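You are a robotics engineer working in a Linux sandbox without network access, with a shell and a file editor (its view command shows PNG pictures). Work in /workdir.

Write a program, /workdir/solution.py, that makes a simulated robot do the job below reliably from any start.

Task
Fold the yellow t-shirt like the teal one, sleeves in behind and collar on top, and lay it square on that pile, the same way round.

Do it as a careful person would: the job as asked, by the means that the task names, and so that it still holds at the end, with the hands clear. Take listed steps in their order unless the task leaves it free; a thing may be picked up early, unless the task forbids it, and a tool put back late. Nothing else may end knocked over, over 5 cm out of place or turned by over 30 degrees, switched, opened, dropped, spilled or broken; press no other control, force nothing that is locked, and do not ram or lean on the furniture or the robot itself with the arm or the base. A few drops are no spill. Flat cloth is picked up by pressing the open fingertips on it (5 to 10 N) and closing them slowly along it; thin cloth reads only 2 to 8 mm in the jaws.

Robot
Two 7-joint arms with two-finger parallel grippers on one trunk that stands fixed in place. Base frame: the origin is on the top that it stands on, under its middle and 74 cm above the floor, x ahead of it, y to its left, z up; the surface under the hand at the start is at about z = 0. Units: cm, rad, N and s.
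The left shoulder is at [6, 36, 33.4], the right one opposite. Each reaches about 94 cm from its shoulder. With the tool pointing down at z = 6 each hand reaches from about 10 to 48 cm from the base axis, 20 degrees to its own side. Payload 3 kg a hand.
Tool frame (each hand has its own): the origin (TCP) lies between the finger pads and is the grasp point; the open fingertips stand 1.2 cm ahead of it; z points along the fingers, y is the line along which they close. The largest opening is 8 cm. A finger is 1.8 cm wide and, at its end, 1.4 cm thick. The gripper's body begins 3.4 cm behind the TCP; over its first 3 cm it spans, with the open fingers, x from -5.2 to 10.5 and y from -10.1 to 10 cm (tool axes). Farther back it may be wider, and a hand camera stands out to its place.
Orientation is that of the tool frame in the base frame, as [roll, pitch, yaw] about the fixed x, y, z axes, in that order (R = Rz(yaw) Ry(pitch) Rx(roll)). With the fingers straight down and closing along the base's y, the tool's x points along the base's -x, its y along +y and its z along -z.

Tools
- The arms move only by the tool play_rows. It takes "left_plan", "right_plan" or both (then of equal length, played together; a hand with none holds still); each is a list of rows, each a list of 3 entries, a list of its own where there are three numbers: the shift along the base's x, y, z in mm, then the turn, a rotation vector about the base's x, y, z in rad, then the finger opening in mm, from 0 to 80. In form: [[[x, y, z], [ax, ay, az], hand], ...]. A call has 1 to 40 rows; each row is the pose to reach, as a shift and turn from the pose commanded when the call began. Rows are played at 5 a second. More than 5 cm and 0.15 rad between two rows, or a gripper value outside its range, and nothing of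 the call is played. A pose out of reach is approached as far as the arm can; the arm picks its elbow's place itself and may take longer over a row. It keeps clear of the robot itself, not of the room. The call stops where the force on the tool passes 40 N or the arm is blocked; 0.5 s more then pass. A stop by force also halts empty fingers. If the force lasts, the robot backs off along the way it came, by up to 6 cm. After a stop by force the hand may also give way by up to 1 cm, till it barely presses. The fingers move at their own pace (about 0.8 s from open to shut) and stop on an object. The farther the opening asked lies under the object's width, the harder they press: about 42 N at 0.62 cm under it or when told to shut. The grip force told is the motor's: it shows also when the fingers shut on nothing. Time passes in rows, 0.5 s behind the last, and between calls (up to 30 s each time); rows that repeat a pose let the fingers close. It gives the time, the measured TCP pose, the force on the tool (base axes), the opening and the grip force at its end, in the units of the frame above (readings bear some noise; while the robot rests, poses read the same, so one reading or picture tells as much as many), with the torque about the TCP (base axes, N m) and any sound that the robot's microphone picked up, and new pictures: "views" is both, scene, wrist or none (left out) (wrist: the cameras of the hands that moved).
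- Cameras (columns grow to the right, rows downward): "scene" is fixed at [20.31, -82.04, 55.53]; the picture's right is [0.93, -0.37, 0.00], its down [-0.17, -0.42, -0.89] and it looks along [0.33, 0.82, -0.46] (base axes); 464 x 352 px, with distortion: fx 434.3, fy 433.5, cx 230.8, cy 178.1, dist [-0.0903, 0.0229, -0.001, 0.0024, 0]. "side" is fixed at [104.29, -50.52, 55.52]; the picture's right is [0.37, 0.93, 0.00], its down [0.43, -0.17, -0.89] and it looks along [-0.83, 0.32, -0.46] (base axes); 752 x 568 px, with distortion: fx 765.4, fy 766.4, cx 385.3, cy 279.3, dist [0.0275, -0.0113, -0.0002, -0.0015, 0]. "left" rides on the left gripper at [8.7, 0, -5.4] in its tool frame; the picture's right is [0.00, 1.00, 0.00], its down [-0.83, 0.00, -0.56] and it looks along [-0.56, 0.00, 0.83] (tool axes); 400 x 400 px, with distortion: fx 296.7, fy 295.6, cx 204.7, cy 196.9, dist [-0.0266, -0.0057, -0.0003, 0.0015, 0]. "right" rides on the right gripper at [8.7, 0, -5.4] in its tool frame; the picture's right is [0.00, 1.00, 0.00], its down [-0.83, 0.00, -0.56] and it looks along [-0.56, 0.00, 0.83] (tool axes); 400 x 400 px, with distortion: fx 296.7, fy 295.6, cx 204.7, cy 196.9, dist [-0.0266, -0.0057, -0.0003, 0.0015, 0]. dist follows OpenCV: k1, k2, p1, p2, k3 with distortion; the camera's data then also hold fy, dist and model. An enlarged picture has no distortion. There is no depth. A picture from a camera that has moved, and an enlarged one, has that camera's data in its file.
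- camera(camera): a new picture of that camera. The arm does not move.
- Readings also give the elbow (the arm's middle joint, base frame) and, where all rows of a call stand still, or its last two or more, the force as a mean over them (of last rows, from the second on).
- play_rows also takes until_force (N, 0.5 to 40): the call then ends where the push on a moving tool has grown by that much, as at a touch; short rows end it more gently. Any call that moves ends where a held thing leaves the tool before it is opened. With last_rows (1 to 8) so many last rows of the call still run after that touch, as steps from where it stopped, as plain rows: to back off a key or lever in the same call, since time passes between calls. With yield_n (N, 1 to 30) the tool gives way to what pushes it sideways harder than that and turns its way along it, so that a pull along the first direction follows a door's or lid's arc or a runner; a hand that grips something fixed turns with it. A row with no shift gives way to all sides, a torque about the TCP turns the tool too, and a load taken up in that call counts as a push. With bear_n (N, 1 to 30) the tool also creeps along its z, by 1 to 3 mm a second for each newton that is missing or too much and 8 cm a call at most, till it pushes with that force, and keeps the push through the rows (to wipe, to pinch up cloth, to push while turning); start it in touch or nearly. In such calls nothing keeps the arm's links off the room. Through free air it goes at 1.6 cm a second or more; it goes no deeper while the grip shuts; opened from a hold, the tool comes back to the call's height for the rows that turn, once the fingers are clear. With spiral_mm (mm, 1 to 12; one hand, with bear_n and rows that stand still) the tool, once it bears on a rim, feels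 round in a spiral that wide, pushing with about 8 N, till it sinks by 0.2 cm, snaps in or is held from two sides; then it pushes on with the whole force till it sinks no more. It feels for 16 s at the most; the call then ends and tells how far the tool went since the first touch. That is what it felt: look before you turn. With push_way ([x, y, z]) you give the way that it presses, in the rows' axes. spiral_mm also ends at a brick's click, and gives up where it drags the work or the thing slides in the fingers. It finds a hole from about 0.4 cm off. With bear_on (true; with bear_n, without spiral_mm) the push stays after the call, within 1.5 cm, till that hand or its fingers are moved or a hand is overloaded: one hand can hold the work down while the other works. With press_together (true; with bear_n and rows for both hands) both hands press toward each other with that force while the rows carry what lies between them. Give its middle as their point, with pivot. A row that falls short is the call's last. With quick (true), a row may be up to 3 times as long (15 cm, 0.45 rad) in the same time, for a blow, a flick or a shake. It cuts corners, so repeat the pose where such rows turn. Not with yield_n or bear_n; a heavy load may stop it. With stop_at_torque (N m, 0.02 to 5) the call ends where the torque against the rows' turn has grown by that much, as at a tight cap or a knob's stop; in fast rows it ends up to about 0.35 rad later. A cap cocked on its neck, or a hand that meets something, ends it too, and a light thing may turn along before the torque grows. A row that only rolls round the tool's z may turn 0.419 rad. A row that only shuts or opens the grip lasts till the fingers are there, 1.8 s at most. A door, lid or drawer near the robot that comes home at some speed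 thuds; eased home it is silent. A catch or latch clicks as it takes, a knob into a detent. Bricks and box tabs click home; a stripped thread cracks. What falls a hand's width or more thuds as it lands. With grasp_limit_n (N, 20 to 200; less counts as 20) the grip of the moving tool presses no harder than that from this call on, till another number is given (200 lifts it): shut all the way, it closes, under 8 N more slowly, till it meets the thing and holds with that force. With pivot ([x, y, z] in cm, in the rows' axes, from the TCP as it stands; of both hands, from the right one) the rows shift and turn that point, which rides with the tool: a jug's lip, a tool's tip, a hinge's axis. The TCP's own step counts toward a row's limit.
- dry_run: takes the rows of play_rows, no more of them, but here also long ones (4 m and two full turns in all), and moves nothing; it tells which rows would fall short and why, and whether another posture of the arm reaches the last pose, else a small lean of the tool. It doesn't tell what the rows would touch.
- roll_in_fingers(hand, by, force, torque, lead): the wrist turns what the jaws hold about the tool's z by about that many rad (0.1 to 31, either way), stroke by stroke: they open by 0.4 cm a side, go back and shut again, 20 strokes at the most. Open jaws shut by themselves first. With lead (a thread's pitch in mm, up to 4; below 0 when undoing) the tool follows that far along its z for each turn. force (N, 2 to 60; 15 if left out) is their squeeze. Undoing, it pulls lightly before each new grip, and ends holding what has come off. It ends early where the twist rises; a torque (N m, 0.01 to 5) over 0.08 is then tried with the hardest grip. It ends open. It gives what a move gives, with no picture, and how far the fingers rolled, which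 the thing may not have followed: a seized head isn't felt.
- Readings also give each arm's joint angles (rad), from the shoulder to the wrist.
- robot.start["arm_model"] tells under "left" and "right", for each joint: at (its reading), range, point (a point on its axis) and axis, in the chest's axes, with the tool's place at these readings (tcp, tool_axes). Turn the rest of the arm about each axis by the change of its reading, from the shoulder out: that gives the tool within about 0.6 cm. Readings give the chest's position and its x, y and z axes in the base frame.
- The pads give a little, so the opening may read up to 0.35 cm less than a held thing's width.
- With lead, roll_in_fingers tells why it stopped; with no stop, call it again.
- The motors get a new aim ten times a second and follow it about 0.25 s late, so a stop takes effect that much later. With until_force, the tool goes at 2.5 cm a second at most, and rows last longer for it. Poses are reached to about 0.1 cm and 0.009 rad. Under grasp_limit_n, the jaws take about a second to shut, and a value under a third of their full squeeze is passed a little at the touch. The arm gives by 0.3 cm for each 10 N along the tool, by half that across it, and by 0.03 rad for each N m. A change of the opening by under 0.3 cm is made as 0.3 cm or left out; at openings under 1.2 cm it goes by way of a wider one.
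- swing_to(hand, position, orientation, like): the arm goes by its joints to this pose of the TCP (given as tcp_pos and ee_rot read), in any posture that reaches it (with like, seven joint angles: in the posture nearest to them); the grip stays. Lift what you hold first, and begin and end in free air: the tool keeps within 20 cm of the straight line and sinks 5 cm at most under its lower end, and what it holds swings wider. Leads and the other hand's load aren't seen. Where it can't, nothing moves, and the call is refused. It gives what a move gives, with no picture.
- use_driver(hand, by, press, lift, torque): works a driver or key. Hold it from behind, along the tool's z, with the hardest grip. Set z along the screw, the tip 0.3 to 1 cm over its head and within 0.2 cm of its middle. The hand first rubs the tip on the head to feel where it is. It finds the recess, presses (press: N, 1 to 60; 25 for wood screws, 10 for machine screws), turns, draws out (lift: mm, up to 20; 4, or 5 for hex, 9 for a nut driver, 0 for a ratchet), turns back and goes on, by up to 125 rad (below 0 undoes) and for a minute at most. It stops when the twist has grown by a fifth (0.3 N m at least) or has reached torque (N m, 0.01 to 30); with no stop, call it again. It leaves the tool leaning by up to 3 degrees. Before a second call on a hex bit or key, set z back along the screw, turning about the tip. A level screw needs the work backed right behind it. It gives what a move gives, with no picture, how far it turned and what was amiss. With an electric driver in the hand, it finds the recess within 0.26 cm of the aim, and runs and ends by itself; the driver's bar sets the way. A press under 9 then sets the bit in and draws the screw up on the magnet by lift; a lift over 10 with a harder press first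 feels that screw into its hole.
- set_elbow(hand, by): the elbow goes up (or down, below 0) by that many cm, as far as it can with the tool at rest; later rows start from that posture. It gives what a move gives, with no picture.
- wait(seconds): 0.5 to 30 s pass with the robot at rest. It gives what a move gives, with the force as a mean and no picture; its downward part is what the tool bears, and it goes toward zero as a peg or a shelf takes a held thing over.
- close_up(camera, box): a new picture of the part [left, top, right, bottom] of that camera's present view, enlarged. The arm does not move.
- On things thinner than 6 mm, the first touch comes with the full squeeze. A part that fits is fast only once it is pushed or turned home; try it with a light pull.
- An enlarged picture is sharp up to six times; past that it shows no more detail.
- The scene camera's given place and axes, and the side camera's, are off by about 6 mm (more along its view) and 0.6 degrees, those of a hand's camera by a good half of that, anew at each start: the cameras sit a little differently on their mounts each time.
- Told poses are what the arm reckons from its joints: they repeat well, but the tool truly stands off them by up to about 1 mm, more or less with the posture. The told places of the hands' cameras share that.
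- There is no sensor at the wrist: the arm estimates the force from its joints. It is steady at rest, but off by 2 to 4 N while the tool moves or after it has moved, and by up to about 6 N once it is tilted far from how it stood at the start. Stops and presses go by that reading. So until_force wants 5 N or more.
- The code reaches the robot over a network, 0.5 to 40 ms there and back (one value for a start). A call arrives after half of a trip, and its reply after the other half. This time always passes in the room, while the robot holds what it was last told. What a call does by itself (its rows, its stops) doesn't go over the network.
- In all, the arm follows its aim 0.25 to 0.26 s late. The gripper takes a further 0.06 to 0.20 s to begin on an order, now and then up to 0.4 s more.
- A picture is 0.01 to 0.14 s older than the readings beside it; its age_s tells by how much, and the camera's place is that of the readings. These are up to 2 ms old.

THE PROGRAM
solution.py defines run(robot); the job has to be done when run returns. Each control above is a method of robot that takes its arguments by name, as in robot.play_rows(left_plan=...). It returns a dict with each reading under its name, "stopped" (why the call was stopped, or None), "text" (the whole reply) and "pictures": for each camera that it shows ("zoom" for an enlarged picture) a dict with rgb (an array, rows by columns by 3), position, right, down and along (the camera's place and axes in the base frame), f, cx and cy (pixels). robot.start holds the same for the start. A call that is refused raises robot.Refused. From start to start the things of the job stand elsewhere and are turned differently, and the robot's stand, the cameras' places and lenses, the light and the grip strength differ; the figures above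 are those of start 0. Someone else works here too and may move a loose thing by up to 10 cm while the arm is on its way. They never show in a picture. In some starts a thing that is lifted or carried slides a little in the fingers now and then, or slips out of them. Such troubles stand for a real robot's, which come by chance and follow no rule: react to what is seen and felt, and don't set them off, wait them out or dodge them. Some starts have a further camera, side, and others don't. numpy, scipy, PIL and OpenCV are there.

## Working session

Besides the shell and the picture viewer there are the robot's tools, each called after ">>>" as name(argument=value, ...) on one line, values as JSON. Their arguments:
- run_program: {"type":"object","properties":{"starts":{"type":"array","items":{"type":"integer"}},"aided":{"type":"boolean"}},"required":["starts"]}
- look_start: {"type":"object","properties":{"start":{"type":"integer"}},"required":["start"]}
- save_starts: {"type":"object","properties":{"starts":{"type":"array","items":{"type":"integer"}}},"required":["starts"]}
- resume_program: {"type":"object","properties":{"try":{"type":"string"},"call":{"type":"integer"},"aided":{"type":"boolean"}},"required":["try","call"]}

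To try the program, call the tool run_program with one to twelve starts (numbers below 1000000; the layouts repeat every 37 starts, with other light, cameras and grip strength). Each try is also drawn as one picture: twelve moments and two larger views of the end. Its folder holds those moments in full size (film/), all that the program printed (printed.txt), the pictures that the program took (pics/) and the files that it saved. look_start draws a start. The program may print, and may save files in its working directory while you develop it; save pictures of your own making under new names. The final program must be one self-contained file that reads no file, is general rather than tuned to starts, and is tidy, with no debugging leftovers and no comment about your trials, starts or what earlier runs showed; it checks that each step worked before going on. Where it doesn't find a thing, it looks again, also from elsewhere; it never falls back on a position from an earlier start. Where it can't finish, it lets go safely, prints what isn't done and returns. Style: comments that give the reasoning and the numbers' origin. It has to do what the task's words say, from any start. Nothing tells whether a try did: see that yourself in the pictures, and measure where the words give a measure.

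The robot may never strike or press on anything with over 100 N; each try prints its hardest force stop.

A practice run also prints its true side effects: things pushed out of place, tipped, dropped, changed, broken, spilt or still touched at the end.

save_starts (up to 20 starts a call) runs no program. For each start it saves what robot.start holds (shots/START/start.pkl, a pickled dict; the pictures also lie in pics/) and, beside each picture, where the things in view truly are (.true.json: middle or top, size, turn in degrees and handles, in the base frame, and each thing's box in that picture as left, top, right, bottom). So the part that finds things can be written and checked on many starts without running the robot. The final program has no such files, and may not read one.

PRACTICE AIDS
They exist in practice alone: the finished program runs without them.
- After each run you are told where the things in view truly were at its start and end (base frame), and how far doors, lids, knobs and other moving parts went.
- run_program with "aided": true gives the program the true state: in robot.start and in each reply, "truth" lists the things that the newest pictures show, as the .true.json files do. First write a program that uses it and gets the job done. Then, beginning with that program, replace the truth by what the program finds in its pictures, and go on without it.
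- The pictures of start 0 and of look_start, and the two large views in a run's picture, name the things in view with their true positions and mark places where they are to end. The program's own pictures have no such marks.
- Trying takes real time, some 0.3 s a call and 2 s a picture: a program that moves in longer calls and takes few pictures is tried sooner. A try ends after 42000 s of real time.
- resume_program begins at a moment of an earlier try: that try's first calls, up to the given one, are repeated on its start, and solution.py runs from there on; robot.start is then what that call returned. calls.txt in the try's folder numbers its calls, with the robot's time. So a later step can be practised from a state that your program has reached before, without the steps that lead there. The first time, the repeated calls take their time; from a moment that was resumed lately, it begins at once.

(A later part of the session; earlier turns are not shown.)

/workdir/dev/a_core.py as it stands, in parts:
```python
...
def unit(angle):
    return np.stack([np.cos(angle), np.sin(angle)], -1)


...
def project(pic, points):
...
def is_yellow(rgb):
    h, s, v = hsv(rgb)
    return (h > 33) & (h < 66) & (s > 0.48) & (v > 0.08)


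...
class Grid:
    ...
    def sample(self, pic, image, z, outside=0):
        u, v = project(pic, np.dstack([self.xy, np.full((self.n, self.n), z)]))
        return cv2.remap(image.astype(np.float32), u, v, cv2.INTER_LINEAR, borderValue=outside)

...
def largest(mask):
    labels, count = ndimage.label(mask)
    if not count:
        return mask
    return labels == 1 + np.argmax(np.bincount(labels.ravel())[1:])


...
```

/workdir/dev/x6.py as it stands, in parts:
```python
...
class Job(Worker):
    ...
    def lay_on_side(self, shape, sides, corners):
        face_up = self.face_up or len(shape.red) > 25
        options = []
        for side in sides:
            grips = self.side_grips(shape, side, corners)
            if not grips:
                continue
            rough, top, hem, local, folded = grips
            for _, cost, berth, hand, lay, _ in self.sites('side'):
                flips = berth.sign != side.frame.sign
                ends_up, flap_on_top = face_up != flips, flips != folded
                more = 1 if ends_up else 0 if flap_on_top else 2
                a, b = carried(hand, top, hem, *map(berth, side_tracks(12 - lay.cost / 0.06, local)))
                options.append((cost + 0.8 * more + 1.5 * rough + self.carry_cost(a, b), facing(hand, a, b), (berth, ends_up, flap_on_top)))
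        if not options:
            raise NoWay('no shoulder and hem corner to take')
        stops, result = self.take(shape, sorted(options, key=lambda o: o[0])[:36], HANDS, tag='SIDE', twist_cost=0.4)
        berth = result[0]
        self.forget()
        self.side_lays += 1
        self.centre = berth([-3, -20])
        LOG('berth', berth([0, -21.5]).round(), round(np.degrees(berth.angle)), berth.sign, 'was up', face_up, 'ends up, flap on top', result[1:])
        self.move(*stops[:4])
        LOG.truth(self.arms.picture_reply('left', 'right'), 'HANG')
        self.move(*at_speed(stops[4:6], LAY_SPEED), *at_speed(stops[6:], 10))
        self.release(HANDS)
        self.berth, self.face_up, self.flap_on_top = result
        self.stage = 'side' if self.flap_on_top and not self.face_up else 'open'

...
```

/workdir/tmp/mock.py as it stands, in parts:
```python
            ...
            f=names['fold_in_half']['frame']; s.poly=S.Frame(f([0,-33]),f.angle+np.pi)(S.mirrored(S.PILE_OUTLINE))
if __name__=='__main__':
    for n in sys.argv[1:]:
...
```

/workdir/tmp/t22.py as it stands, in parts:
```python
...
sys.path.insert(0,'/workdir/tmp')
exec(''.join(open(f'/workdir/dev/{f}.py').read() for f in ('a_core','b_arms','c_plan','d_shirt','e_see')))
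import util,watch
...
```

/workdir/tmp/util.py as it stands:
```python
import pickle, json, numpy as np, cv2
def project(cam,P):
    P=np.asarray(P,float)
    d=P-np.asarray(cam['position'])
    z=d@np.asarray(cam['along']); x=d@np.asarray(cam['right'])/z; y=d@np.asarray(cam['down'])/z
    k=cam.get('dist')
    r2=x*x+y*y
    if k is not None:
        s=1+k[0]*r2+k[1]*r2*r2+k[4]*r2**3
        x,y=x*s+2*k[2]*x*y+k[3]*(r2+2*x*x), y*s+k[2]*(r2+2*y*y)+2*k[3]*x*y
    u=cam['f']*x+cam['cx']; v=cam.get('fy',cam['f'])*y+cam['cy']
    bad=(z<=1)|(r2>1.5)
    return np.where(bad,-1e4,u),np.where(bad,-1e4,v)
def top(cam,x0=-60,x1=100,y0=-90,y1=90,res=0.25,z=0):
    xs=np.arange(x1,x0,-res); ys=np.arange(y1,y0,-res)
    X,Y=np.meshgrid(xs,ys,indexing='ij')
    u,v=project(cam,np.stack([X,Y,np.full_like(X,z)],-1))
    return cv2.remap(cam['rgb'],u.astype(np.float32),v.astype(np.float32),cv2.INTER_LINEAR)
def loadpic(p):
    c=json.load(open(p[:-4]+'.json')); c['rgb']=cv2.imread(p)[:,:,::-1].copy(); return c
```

>>> run_program(starts=[0,31,4,7,9,11,12,14,2,21,5,13], aided=true)

```text
start 0: the program ran to its end; ended at 198 s after 95 calls; force stops 0; side effects: none; picture: runs/012_start0/film.png
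truly, at the start (base frame, cm): yellow t-shirt middle [46.7, -24.5, 2.8], its own corners (two of the hem, then the upper outer ends) [[40.4, -26.3, 0.2], [47.5, -32.2, 0.2], [51.5, -32.9, 0.1], [38.7, -19.8, 0.1]], the middle of its top edge [56.3, -21.0, 0.2], 21% lying open; folded teal t-shirt middle [27.4, -47.6, 3.1], turned -47.0 degrees; folded white t-shirt middle [27.2, -47.6, 1.0], turned -50.0 degrees
truly, at the end (base frame, cm): yellow t-shirt middle [27.3, -48.5, 5.8], its own corners (two of the hem, then the upper outer ends) [[31.9, -33.4, 3.7], [32.6, -42.2, 5.6], [29.3, -53.0, 5.0], [29.6, -52.4, 6.0]], the middle of its top edge [33.6, -42.3, 5.3], 24% lying open; folded teal t-shirt middle [27.4, -47.6, 3.1], turned -47.0 degrees; folded white t-shirt middle [27.2, -47.6, 1.0], turned -50.0 degrees

start 31: the program ran to its end; ended at 213 s after 84 calls; force stops 7, the hardest at 56 N; side effects: none; picture: runs/012_start31/film.png
truly, at the start (base frame, cm): yellow t-shirt middle [36.8, -24.4, 2.8], its own corners (two of the hem, then the upper outer ends) [[30.7, -26.7, 0.2], [38.2, -32.0, 0.2], [42.2, -32.4, 0.1], [28.4, -20.3, 0.1]], the middle of its top edge [46.0, -20.1, 0.2], 21% lying open; folded teal t-shirt middle [24.1, -49.0, 3.1], turned -39.0 degrees; folded white t-shirt middle [23.7, -48.5, 1.0], turned -42.0 degrees
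truly, at the end (base frame, cm): yellow t-shirt middle [21.7, -2.1, 0.9], its own corners (two of the hem, then the upper outer ends) [[5.4, -13.9, 0.4], [10.1, 15.0, 0.4], [42.8, 9.7, -3.6], [4.8, -9.7, 1.6]], the middle of its top edge [30.0, -7.2, 1.3], 57% lying open; leaflet middle [17.6, -0.9, -19.2], turned 45.0 degrees; folded teal t-shirt middle [24.1, -49.0, 3.1], turned -39.0 degrees; folded white t-shirt middle [23.7, -48.5, 1.0], turned -42.0 degrees

start 4: the program ran to its end; ended at 213 s after 110 calls; force stops 0; side effects: none; picture: runs/012_start4/film.png
truly, at the start (base frame, cm): yellow t-shirt middle [37.7, -17.4, 2.8], its own corners (two of the hem, then the upper outer ends) [[32.4, -21.1, 0.2], [40.9, -24.4, 0.2], [44.9, -23.8, 0.1], [28.6, -15.6, 0.1]], the middle of its top edge [45.6, -11.0, 0.2], 21% lying open; folded teal t-shirt middle [26.1, -46.5, 3.1], turned -44.0 degrees; folded white t-shirt middle [25.8, -46.4, 1.0], turned -47.0 degrees
truly, at the end (base frame, cm): yellow t-shirt middle [33.8, -15.9, 0.9], its own corners (two of the hem, then the upper outer ends) [[55.1, -22.7, 1.5], [48.7, -26.9, 0.6], [28.5, -7.3, 0.9], [24.5, -17.1, 2.6]], the middle of its top edge [17.3, -4.7, 0.2], 50% lying open

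start 7: the program ran to its end; ended at 144 s after 564 calls; force stops 5, the hardest at 40 N; side effects: child tee on the floor; picture: runs/012_start7/film.png
truly, at the start (base frame, cm): yellow t-shirt middle [46.3, -26.9, 2.8], its own corners (two of the hem, then the upper outer ends) [[40.1, -29.1, 0.2], [47.5, -34.5, 0.2], [51.5, -35.0, 0.1], [37.9, -22.7, 0.1]], the middle of its top edge [55.6, -22.8, 0.2], 20% lying open; folded teal t-shirt middle [28.9, -46.3, 3.1], turned -41.0 degrees; folded white t-shirt middle [28.6, -45.8, 1.0], turned -43.0 degrees
truly, at the end (base frame, cm): yellow t-shirt middle [39.2, 28.3, -71.9], its own corners (two of the hem, then the upper outer ends) [[48.7, 20.4, -68.7], [47.0, 23.9, -69.2], [27.3, 29.5, -73.4], [39.2, 38.7, -73.5]], the middle of its top edge [28.6, 35.2, -70.7], 26% lying open

start 9: the program ran to its end; ended at 279 s after 125 calls; force stops 0; side effects: none; picture: runs/012_start9/film.png
truly, at the start (base frame, cm): yellow t-shirt middle [45.4, -25.2, 2.8], its own corners (two of the hem, then the upper outer ends) [[41.4, -30.5, 0.2], [50.6, -30.9, 0.2], [54.2, -29.1, 0.1], [36.1, -26.4, 0.1]], the middle of its top edge [50.9, -16.7, 0.2], 20% lying open; folded teal t-shirt middle [32.4, -50.9, 3.1], turned -46.0 degrees; folded white t-shirt middle [32.2, -50.9, 1.0], turned -49.0 degrees
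truly, at the end (base frame, cm): yellow t-shirt middle [33.9, -14.3, 0.6], its own corners (two of the hem, then the upper outer ends) [[7.2, -9.5, 0.6], [34.1, -4.0, 1.2], [49.0, -36.6, 0.9], [33.1, 7.4, 0.6]], the middle of its top edge [49.9, -12.0, 0.2], 67% lying open

start 11: the program ran to its end; ended at 230 s after 93 calls; force stops 8, the hardest at 40 N; side effects: none; picture: runs/012_start11/film.png
truly, at the start (base frame, cm): yellow t-shirt middle [43.7, -23.0, 2.8], its own corners (two of the hem, then the upper outer ends) [[37.8, -25.9, 0.2], [45.8, -30.4, 0.2], [49.9, -30.4, 0.1], [34.9, -19.8, 0.1]], the middle of its top edge [52.4, -17.8, 0.2], 21% lying open; folded teal t-shirt middle [25.7, -44.3, 3.1], turned -46.0 degrees; folded white t-shirt middle [25.4, -44.3, 1.0], turned -48.0 degrees
truly, at the end (base frame, cm): yellow t-shirt middle [28.6, -1.6, 0.7], its own corners (two of the hem, then the upper outer ends) [[7.5, -17.2, 0.5], [34.1, -25.0, 0.2], [54.2, 0.9, 0.1], [12.9, 15.9, 1.6]], the middle of its top edge [32.8, 8.4, 0.1], 81% lying open; folded teal t-shirt middle [25.7, -44.3, 3.1], turned -46.0 degrees; folded white t-shirt middle [25.4, -44.3, 1.0], turned -48.0 degrees

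start 12: the program ran to its end; ended at 101 s after 55 calls; force stops 0; side effects: none; picture: runs/012_start12/film.png
truly, at the start (base frame, cm): yellow t-shirt middle [49.7, -33.0, 2.8], its own corners (two of the hem, then the upper outer ends) [[43.6, -35.4, 0.2], [51.2, -40.6, 0.2], [55.2, -40.9, 0.1], [41.2, -29.1, 0.1]], the middle of its top edge [58.8, -28.6, 0.2], 20% lying open; folded teal t-shirt middle [28.5, -54.9, 3.1], turned -45.0 degrees; folded white t-shirt middle [28.2, -54.8, 1.0], turned -48.0 degrees
truly, at the end (base frame, cm): yellow t-shirt middle [31.6, -21.8, 0.7], its own corners (two of the hem, then the upper outer ends) [[10.9, -8.0, 2.3], [18.9, -5.4, 2.2], [34.3, -33.7, 1.7], [39.0, -24.9, 1.3]], the middle of its top edge [45.3, -36.4, 0.2], 52% lying open; folded teal t-shirt middle [28.5, -54.9, 3.1], turned -45.0 degrees; folded white t-shirt middle [28.2, -54.8, 1.0], turned -48.0 degrees; leaflet middle [39.9, -23.2, -19.2], turned 45.0 degrees; leaflet middle [24.7, -8.0, -19.2], turned 45.0 degrees; leaflet middle [55.1, -38.4, -19.2], turned 45.0 degrees

start 14: the program ran to its end; ended at 246 s after 180 calls; force stops 0; side effects: none; picture: runs/012_start14/film.png
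truly, at the start (base frame, cm): yellow t-shirt middle [44.5, -19.6, 2.8], its own corners (two of the hem, then the upper outer ends) [[38.1, -21.2, 0.2], [44.9, -27.4, 0.2], [48.9, -28.2, 0.1], [36.6, -14.6, 0.1]], the middle of its top edge [54.2, -16.5, 0.2], 20% lying open; folded teal t-shirt middle [28.8, -48.5, 3.1], turned -42.0 degrees; folded white t-shirt middle [28.5, -48.2, 1.0], turned -45.0 degrees
truly, at the end (base frame, cm): yellow t-shirt middle [33.1, -12.2, 0.6], its own corners (two of the hem, then the upper outer ends) [[47.6, -34.2, 1.2], [50.0, -17.6, 0.1], [33.9, 13.2, 0.6], [27.4, -6.6, 0.9]], the middle of its top edge [14.5, -5.1, 0.2], 73% lying open

start 2: the program ran to its end; ended at 244 s after 249 calls; force stops 0; side effects: none; picture: runs/012_start2/film.png
truly, at the start (base frame, cm): yellow t-shirt middle [25.2, 30.7, 2.8], its own corners (two of the hem, then the upper outer ends) [[27.8, 24.7, 0.2], [32.8, 32.3, 0.2], [33.0, 36.4, 0.1], [21.6, 22.2, 0.1]], the middle of its top edge [20.6, 39.8, 0.2], 21% lying open; folded teal t-shirt middle [43.6, 10.8, 3.1], turned 43.0 degrees; folded white t-shirt middle [43.6, 10.7, 1.0], turned 40.0 degrees
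truly, at the end (base frame, cm): yellow t-shirt middle [30.4, -5.3, 2.5], its own corners (two of the hem, then the upper outer ends) [[17.5, -29.6, 0.2], [30.8, -13.3, 0.8], [45.1, 12.6, 5.3], [31.4, -14.4, 0.1]], the middle of its top edge [35.0, 7.2, 4.5], 29% lying open; folded teal t-shirt middle [42.1, 11.6, 3.1], turned 35.0 degrees; folded white t-shirt middle [43.6, 10.7, 1.0], turned 40.0 degrees

start 21: the program ran to its end; ended at 238 s after 93 calls; force stops 1, the hardest at 40 N; side effects: none; picture: runs/012_start21/film.png
truly, at the start (base frame, cm): yellow t-shirt middle [21.5, 14.1, 2.8], its own corners (two of the hem, then the upper outer ends) [[28.0, 13.6, 0.2], [23.4, 21.6, 0.2], [19.9, 23.6, 0.1], [27.4, 6.9, 0.1]], the middle of its top edge [11.3, 14.1, 0.2], 21% lying open; folded teal t-shirt middle [48.4, 26.8, 3.1], turned 94.0 degrees; folded white t-shirt middle [48.4, 26.2, 1.0], turned 92.0 degrees
truly, at the end (base frame, cm): yellow t-shirt middle [46.5, 27.0, 5.9], its own corners (two of the hem, then the upper outer ends) [[40.0, 24.2, 5.5], [36.9, 26.5, 4.2], [35.6, 28.7, 4.1], [50.8, 21.2, 5.7]], the middle of its top edge [36.4, 25.9, 4.8], 24% lying open; folded teal t-shirt middle [48.4, 26.8, 3.1], turned 94.0 degrees; folded white t-shirt middle [48.4, 26.2, 1.0], turned 92.0 degrees

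start 5: the program ran to its end; ended at 254 s after 97 calls; force stops 0; side effects: none; picture: runs/012_start5/film.png
truly, at the start (base frame, cm): yellow t-shirt middle [32.6, 47.5, 2.8], its own corners (two of the hem, then the upper outer ends) [[35.8, 41.8, 0.2], [39.9, 50.0, 0.2], [39.6, 54.1, 0.1], [30.0, 38.5, 0.1]], the middle of its top edge [26.9, 55.9, 0.2], 20% lying open; folded teal t-shirt middle [57.5, 30.2, 3.1], turned 50.0 degrees; folded white t-shirt middle [57.1, 29.8, 1.0], turned 47.0 degrees
truly, at the end (base frame, cm): yellow t-shirt middle [25.8, 14.9, 0.6], its own corners (two of the hem, then the upper outer ends) [[41.9, 31.9, 2.2], [51.9, 14.8, 0.2], [27.7, -9.4, 0.6], [17.9, 11.9, 0.8]], the middle of its top edge [7.4, 7.1, 0.2], 76% lying open

start 13: the program ran to its end; ended at 268 s after 277 calls; force stops 2, the hardest at 40 N; side effects: none; picture: runs/012_start13/film.png
truly, at the start (base frame, cm): yellow t-shirt middle [30.2, 34.6, 2.8], its own corners (two of the hem, then the upper outer ends) [[33.5, 29.0, 0.2], [37.5, 37.3, 0.2], [37.1, 41.3, 0.1], [27.7, 25.6, 0.1]], the middle of its top edge [24.4, 42.9, 0.2], 21% lying open; folded teal t-shirt middle [45.7, 11.0, 3.1], turned 49.0 degrees; folded white t-shirt middle [45.3, 10.6, 1.0], turned 47.0 degrees
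truly, at the end (base frame, cm): yellow t-shirt middle [23.9, -0.8, 0.7], its own corners (two of the hem, then the upper outer ends) [[33.8, -24.1, 0.1], [46.1, 2.3, 5.4], [26.8, 22.8, 1.1], [2.7, -15.9, 1.1]], the middle of its top edge [25.1, -2.2, 1.3], 66% lying open; folded teal t-shirt middle [46.4, 10.8, 3.1], turned 48.0 degrees; folded white t-shirt middle [45.6, 10.7, 1.0], turned 47.0 degrees; leaflet middle [27.8, 37.4, -19.2], turned 135.0 degrees
```

```bash
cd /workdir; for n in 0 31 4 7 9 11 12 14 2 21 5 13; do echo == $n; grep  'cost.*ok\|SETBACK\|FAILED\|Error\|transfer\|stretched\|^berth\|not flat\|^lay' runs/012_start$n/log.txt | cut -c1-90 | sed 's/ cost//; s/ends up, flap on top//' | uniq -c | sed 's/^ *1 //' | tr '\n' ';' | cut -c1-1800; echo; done
```

```text
== 0
CONE 0.01 ok;WIDE 0.6 ok;lay wide chord 39.9 [ 28. -25.] 240 1;stretched to 48.5;SIDE 2.61 ok;berth [ 34. -18.] 320 1 was up True  (False, True);FAR 0.12 ok;HALF 0.72 ok;SETBACK a pinch caught nothing;HALF 0.68 ok;SETBACK a pinch caught nothing;SETBACK no arm path for the next step;HALF 0.64 ok;SETBACK a pinch caught nothing;HALF 0.66 ok;TRANSFER 0.65 ok;transfer ('right', np.float64(-1.6), -0.3, -1.6) variant (40, 1.3, 6);

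== 31
CONE 0.03 ok;WIDE 0.61 ok;lay wide chord 36.3 [ 30. -31.] 220 1;stretched to 47.3;CONE 0.74 ok;WIDE 0.61 ok;lay wide chord 43.3 [ 30. -31.] 220 1;stretched to 48.6;DEEP 2.01 ok;lay deep chord 28.5 [10.  0.] 170 -1;DEEP 2.04 ok;SETBACK stopped in row 5 (right hand): the force on the tool passed its limit at 43 N (the;DEEP 2.15 ok;SETBACK stopped in row 5 (right hand): the force on the tool passed its limit at 48 N (the;DEEP 2.05 ok;SETBACK stopped in row 5 (right hand): the force on the tool passed its limit at 40 N (the;DEEP 2.05 ok;SETBACK stopped in row 5 (right hand): the force on the tool passed its limit at 40 N (the;DEEP 2.06 ok;SETBACK stopped in row 5 (right hand): the force on the tool passed its limit at 40 N (the;DEEP 2.06 ok;SETBACK stopped in row 5 (right hand): the force on the tool passed its limit at 56 N (the;DEEP 2.06 ok;SETBACK stopped in row 5 (right hand): the force on the tool passed its limit at 40 N (the;

== 4
CONE 0.01 ok;WIDE 0.59 ok;lay wide chord 40.4 [ 28. -25.] 240 1;stretched to 48.5;CONE 0.04 ok;WIDE 0.68 ok;lay wide chord 43.8 [ 28. -25.] 240 1;stretched to 48.6;CONE 0.06 ok;WIDE 0.63 ok;lay wide chord 41.6 [ 28. -25.] 240 1;stretched to 48.6;SIDE 0.51 ok;berth [ 34. -14.] 150 -1 was up True  (False, True);FAR 0.01 ok;      7 SETBACK no arm path for the next step;

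== 7
CONE 0.06 ok;WIDE 0.83 ok;lay wide chord 40.5 [ 35. -30.] 230 1;DEEP 1.11 ok;SETBACK stopped in row 5 (right hand): the force on the tool passed its limit at 40 N (the;DEEP 1.11 ok;SETBACK stopped in row 5 (right hand): the force on the tool passed its limit at 40 N (the;DEEP 1.1 ok;SETBACK stopped in row 5 (right hand): the force on the tool passed its limit at 40 N (the;DEEP 1.1 ok;SETBACK stopped in row 5 (right hand): the force on the tool passed its limit at 40 N (the;DEEP 1.1 ok;lay deep chord 31.4 [14. -3.] 190 -1;      3 SETBACK nothing to take hold of;

== 9
CONE 0.01 ok;WIDE 0.71 ok;lay wide chord 38.5 [ 28. -25.] 240 1;stretched to 48.6;SIDE 2.85 ok;berth [36. -2.] 140 1 was up True  (False, True);SIDE 2.46 ok;berth [38. -4.] 140 1 was up False  (False, True);SIDE 2.44 ok;berth [38. -4.] 140 1 was up False  (False, True);far sleeve not flat or face up;CONE 0.07 ok;WIDE 0.96 ok;lay wide chord 43.3 [ 33. -26.] 230 1;stretched to 44.9;DEEP 1.15 ok;lay deep chord 31.3 [12. -2.] 170 -1;SIDE 1.43 ok;berth [42. -8.] 320 -1 was up True  (False, True);far sleeve not flat or face up;CONE 0.05 ok;WIDE 0.67 ok;lay wide chord 45.5 [ 28. -25.] 240 1;stretched to 48.6;

== 11
CONE 0.02 ok;WIDE 0.62 ok;lay wide chord 40.4 [ 29. -24.] 230 1;stretched to 48.7;CONE 0.04 ok;WIDE 0.69 ok;lay wide chord 42.8 [ 29. -24.] 230 1;stretched to 48.6;DEEP 1.22 ok;lay deep chord 29.3 [10. -1.] 170 1;DEEP 1.1 ok;SETBACK stopped in row 5 (right hand): the force on the tool passed its limit at 40 N (the;DEEP 1.09 ok;SETBACK stopped in row 5 (right hand): the force on the tool passed its limit at 40 N (the;DEEP 1.09 ok;SETBACK stopped in row 5 (right hand): the force on the tool passed its limit at 40 N (the;DEEP 1.09 ok;SETBACK stopped in row 5 (right hand): the force on the tool passed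 its limit at 40 N (the;DEEP 1.09 ok;lay deep chord 30.8 [10. -1.] 170 1;DEEP 1.09 ok;SETBACK stopped in row 5 (right hand): the force on the tool passed its limit at 40 N (the;DEEP 1.09 ok;SETBACK stopped in row 5 (left hand): the force on the tool passed its limit at 40 N (the ;DEEP 1.09 ok;SETBACK stopped in row 5 (left hand): the force on the tool passed its limit at 40 N (the ;

== 12
CONE 0.01 ok;WIDE 0.57 ok;lay wide chord 40.8 [ 29. -26.] 230 1;stretched to 48.7;SIDE 2.95 ok;berth [ 32. -20.] 310 1 was up True  (False, True);FAR 0.15 ok;FAILED Traceback (most recent call last):;

== 14
CONE 0.01 ok;WIDE 0.74 ok;lay wide chord 40.4 [ 29. -24.] 230 1;CONE 0.04 ok;WIDE 0.77 ok;lay wide chord 44.3 [ 28. -25.] 240 1;CONE 0.04 ok;WIDE 0.78 ok;lay wide chord 45.8 [ 28. -25.] 240 1;SIDE 3.14 ok;berth [ 34. -14.] 150 -1 was up False  (True, True);CONE 0.05 ok;WIDE 0.7 ok;lay wide chord 44.2 [ 28. -25.] 240 1;SIDE 3.11 ok;berth [ 34. -14.] 150 -1 was up False  (True, True);

== 2
CONE 0.21 ok;WIDE 6.21 ok;lay wide chord 43.4 [11.  6.] 150 1;stretched to 48.9;SETBACK an arm fell short;CONE 0.42 ok;SETBACK no arm path for the next step;CONE 0.33 ok;WIDE 6.71 ok;lay wide chord 43.9 [17.  4.] 150 1;stretched to 49.0;SIDE 8.67 ok;SETBACK a pinch caught nothing;CONE 0.39 ok;WIDE 8.14 ok;SETBACK stopped in row 2 (left hand): the arm was blocked (arm near the robot's body); the;CONE 0.19 ok;WIDE 6.15 ok;lay wide chord 41.4 [11.  6.] 150 1;stretched to 49.0;SETBACK an arm fell short;CONE 0.28 ok;WIDE 6.17 ok;lay wide chord 43.3 [11.  6.] 150 1;stretched to 49.0;SETBACK an arm fell short;CONE 0.28 ok;WIDE 6.18 ok;lay wide chord 41.5 [11.  6.] 150 1;stretched to 48.9;SETBACK an arm fell short;

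== 21
CONE 0.17 ok;WIDE 0.21 ok;lay wide chord 39.5 [ 23. -34.] 200 1;stretched to 48.9;SETBACK an arm fell short;SIDE 3.62 ok;berth [ 34. -14.] 130 -1 was up False  (True, True);SIDE 0.51 ok;berth [ 32. -16.] 140 -1 was up True  (False, True);FAR 0.06 ok;SETBACK a pinch caught nothing;FAR 0.06 ok;SETBACK no arm path for the next step;HALF 1.74 ok;TRANSFER 0.66 ok;SETBACK the shirt was moved;TRANSFER 0.73 ok;SETBACK the shirt was moved;TRANSFER 0.66 ok;SETBACK the shirt was moved;TRANSFER 0.86 ok;transfer ('left', np.float64(3.8), 0, -1.6) variant (40, 1.3, 6);

== 5
CONE 0.03 ok;WIDE 0.94 ok;lay wide chord 41.0 [25. 28.] 130 1;stretched to 48.8;SIDE 6.21 ok;berth [34.  4.] 220 -1 was up False  (True, True);SETBACK an arm fell short;CONE 0.07 ok;WIDE 0.98 ok;SETBACK a pinch caught nothing;CONE 0.07 ok;WIDE 0.98 ok;lay wide chord 35.9 [25. 28.] 130 1;stretched to 49.0;CONE 0.18 ok;WIDE 0.94 ok;lay wide chord 43.5 [25. 28.] 130 1;stretched to 48.9;SIDE 6.22 ok;berth [34.  4.] 220 -1 was up False  (False, False);SIDE 4.68 ok;berth [26. 16.] 210 1 was up False  (False, False);

== 13
CONE 0.1 ok;WIDE 2.34 ok;lay wide chord 38.3 [13.  4.] 150 1;CONE 0.26 ok;SETBACK stopped in row 5 (left hand): the force on the tool passed its limit at 40 N (the ;CONE 0.23 ok;WIDE 2.32 ok;lay wide chord 38.8 [13.  4.] 150 1;CONE 0.24 ok;WIDE 2.34 ok;lay wide chord 39.4 [13.  4.] 150 1;CONE 0.24 ok;SETBACK stopped in row 5 (left hand): the force on the tool passed its limit at 40 N (the ;CONE 0.24 ok;WIDE 3.16 ok;lay wide chord 39.0 [13.  4.] 150 1;CONE 0.18 ok;WIDE 2.33 ok;lay wide chord 40.6 [13.  4.] 150 1;FAILED Traceback (most recent call last):;
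```

View /workdir/runs/012_start0/film.png

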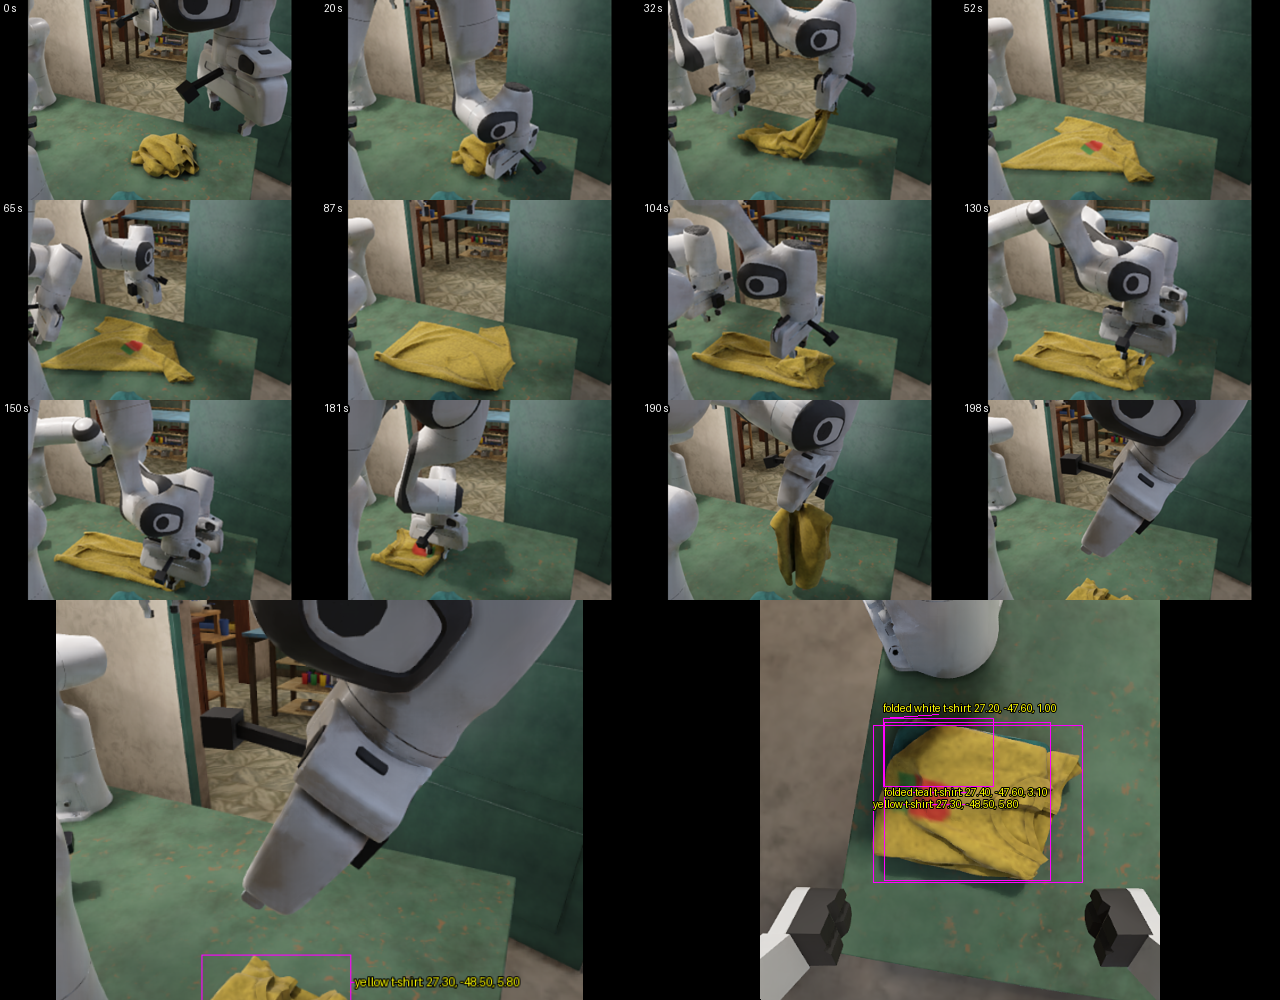

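```bash
cd /workdir && python tmp/watch.py 'LOOK|END' 6 300 runs/012_start{0,12,21,4}
```

```text
(no output)
```

View /workdir/tmp/a.png

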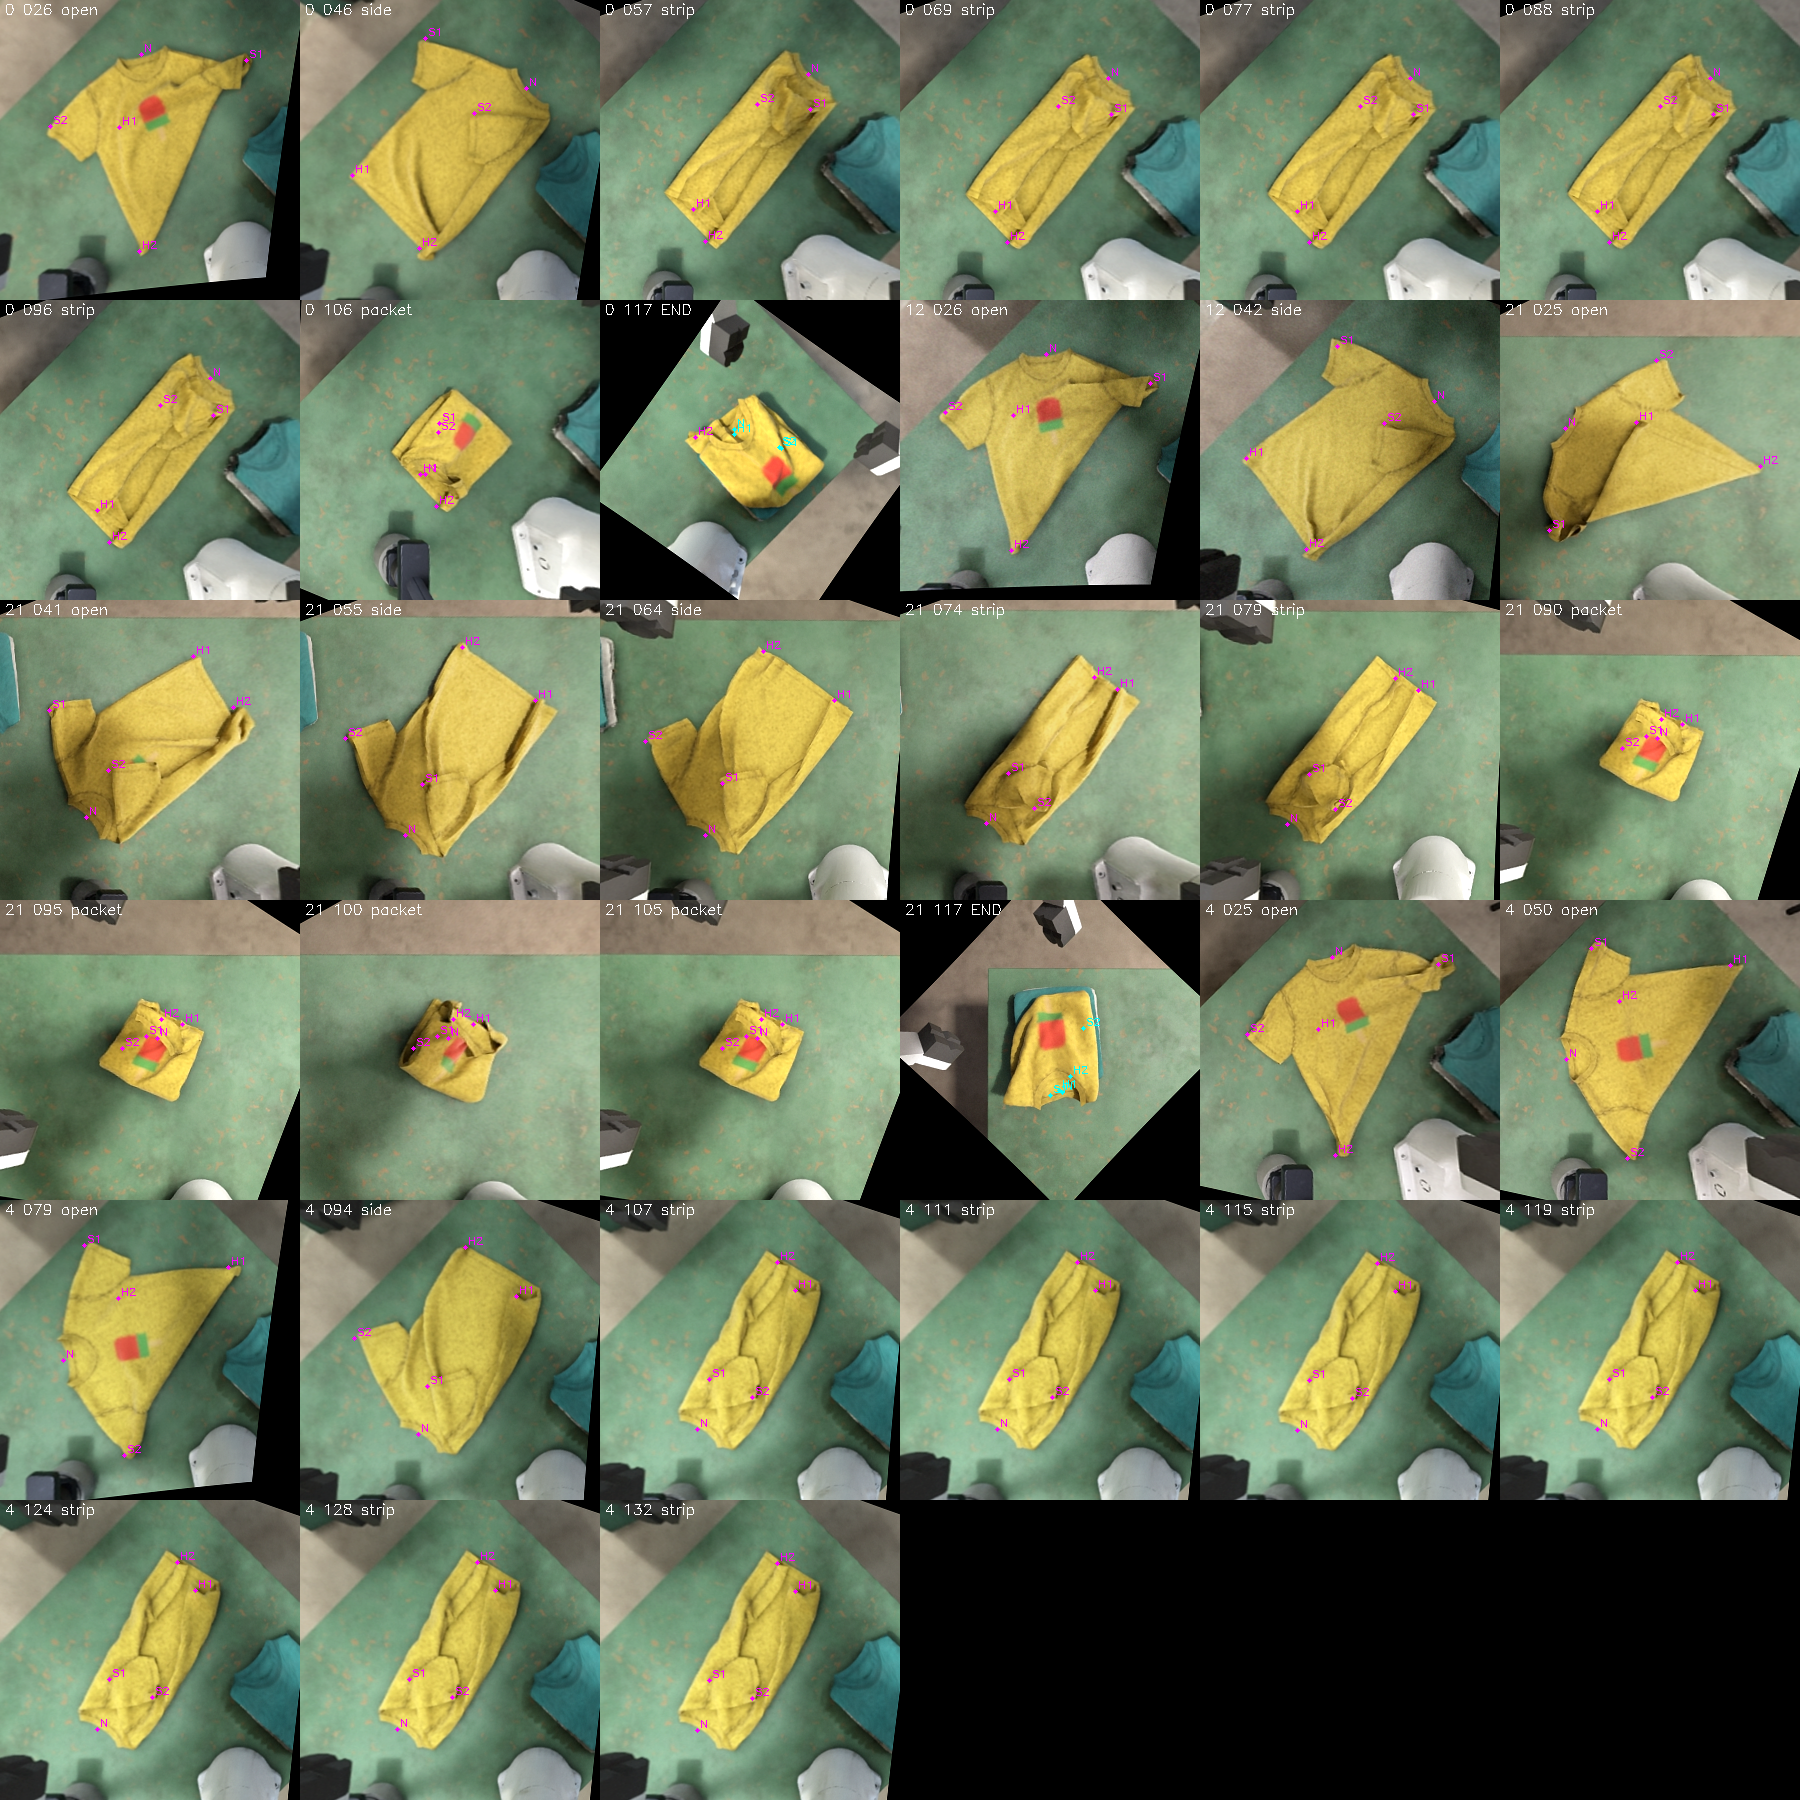

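```bash
cd /workdir && cat > tmp/watch.py <<'E'
import sys,glob,os,re,ast,numpy as np,cv2
sys.path.insert(0,'/workdir/dev'); sys.path.insert(0,'/workdir/tmp')
from a_core import *
import util
def entries(d,pat):
    out=[];last=None
    for l in open(d+'/log.txt'):
        m=re.match(r'(.*) PICS (\d+)',l)
        if m and re.search(pat,m.group(1)): last=[m.group(1),m.group(2),None]; out.append(last)
        elif m: last=None
        m=re.match(r'(.*) TRUTH (\[\[.*\]\]) neck (\[.*?\])',l)
        if m and last: last[2]=ast.literal_eval(m.group(2))+[ast.literal_eval(m.group(3))]
    keep=[]
    for e in out:
        if keep and e[2] and keep[-1][2] and abs(np.array(e[2])-keep[-1][2]).max()<1.0 and e[0]==keep[-1][0]: continue
        keep.append(e)
    return keep
def view(a,c,half,n,z=0.5):
    res=2*half/n; g=(np.arange(n)*res-half)
    P=np.array(c)+(-g)[:,None,None]*unit(0.)+g[None,:,None]*unit(-np.pi/2)
    u,v=project(a,np.dstack([P,np.full((n,n),z)])); im=cv2.remap(a['rgb'],u,v,cv2.INTER_CUBIC)
    ok=im.sum(-1)>0
    return np.ascontiguousarray(np.clip(im*(170/np.percentile(im[ok],85)),0,255).astype(np.uint8))
def load(d,num):
    return [util.loadpic(f) for k in (num,'%03d'%(int(num)-1)) for f in glob.glob(f'{d}/pics/{k}_*.png') if 'left' in f or 'right' in f]
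if __name__=='__main__':
    pat,cols,n=sys.argv[1],int(sys.argv[2]),int(sys.argv[3]); half=float(os.environ.get('HALF',32))
    ims=[]
    for d in sys.argv[4:]:
        for tag,num,tr in entries(d,pat):
            for a in load(d,num)[:1]:
                z=5.5 if 'END' in tag else 0.5
                g=Grid((35,-5),60,0.5); m=largest(g.sample(a,is_yellow(a['rgb']),z)>0.5); p=g.xy[m]; c=(p.max(0)+p.min(0))/2 if len(p) else np.array((35,0))
                im=view(a,c,half,n,z); cv2.putText(im,d.split('_start')[1]+' '+num+' '+tag.split()[-1],(4,14),0,0.5,(255,255,255))
                for name,q in zip(('H2','H1','S1','S2','N'),tr or []):
                    u,v=int((half-(q[1]-c[1]))*n/2/half),int((half-(q[0]-c[0]))*n/2/half)
                    col=(255,0,255) if q[2]<4 and q[2]>-1 else (0,255,255)
                    cv2.circle(im,(u,v),2,col,-1); cv2.putText(im,name,(u+3,v-3),0,0.35,col)
                ims.append(im)
    ims+=[np.zeros_like(ims[0])]*(-len(ims)%cols)
    cv2.imwrite('/workdir/tmp/a.png',np.vstack([np.hstack(ims[i:i+cols]) for i in range(0,len(ims),cols)])[:,:,::-1])
E
python tmp/watch.py 'LOOK|END' 7 260 runs/012_start{31,7,9,11,14,5,13,2}
```

```text
(no output)
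```

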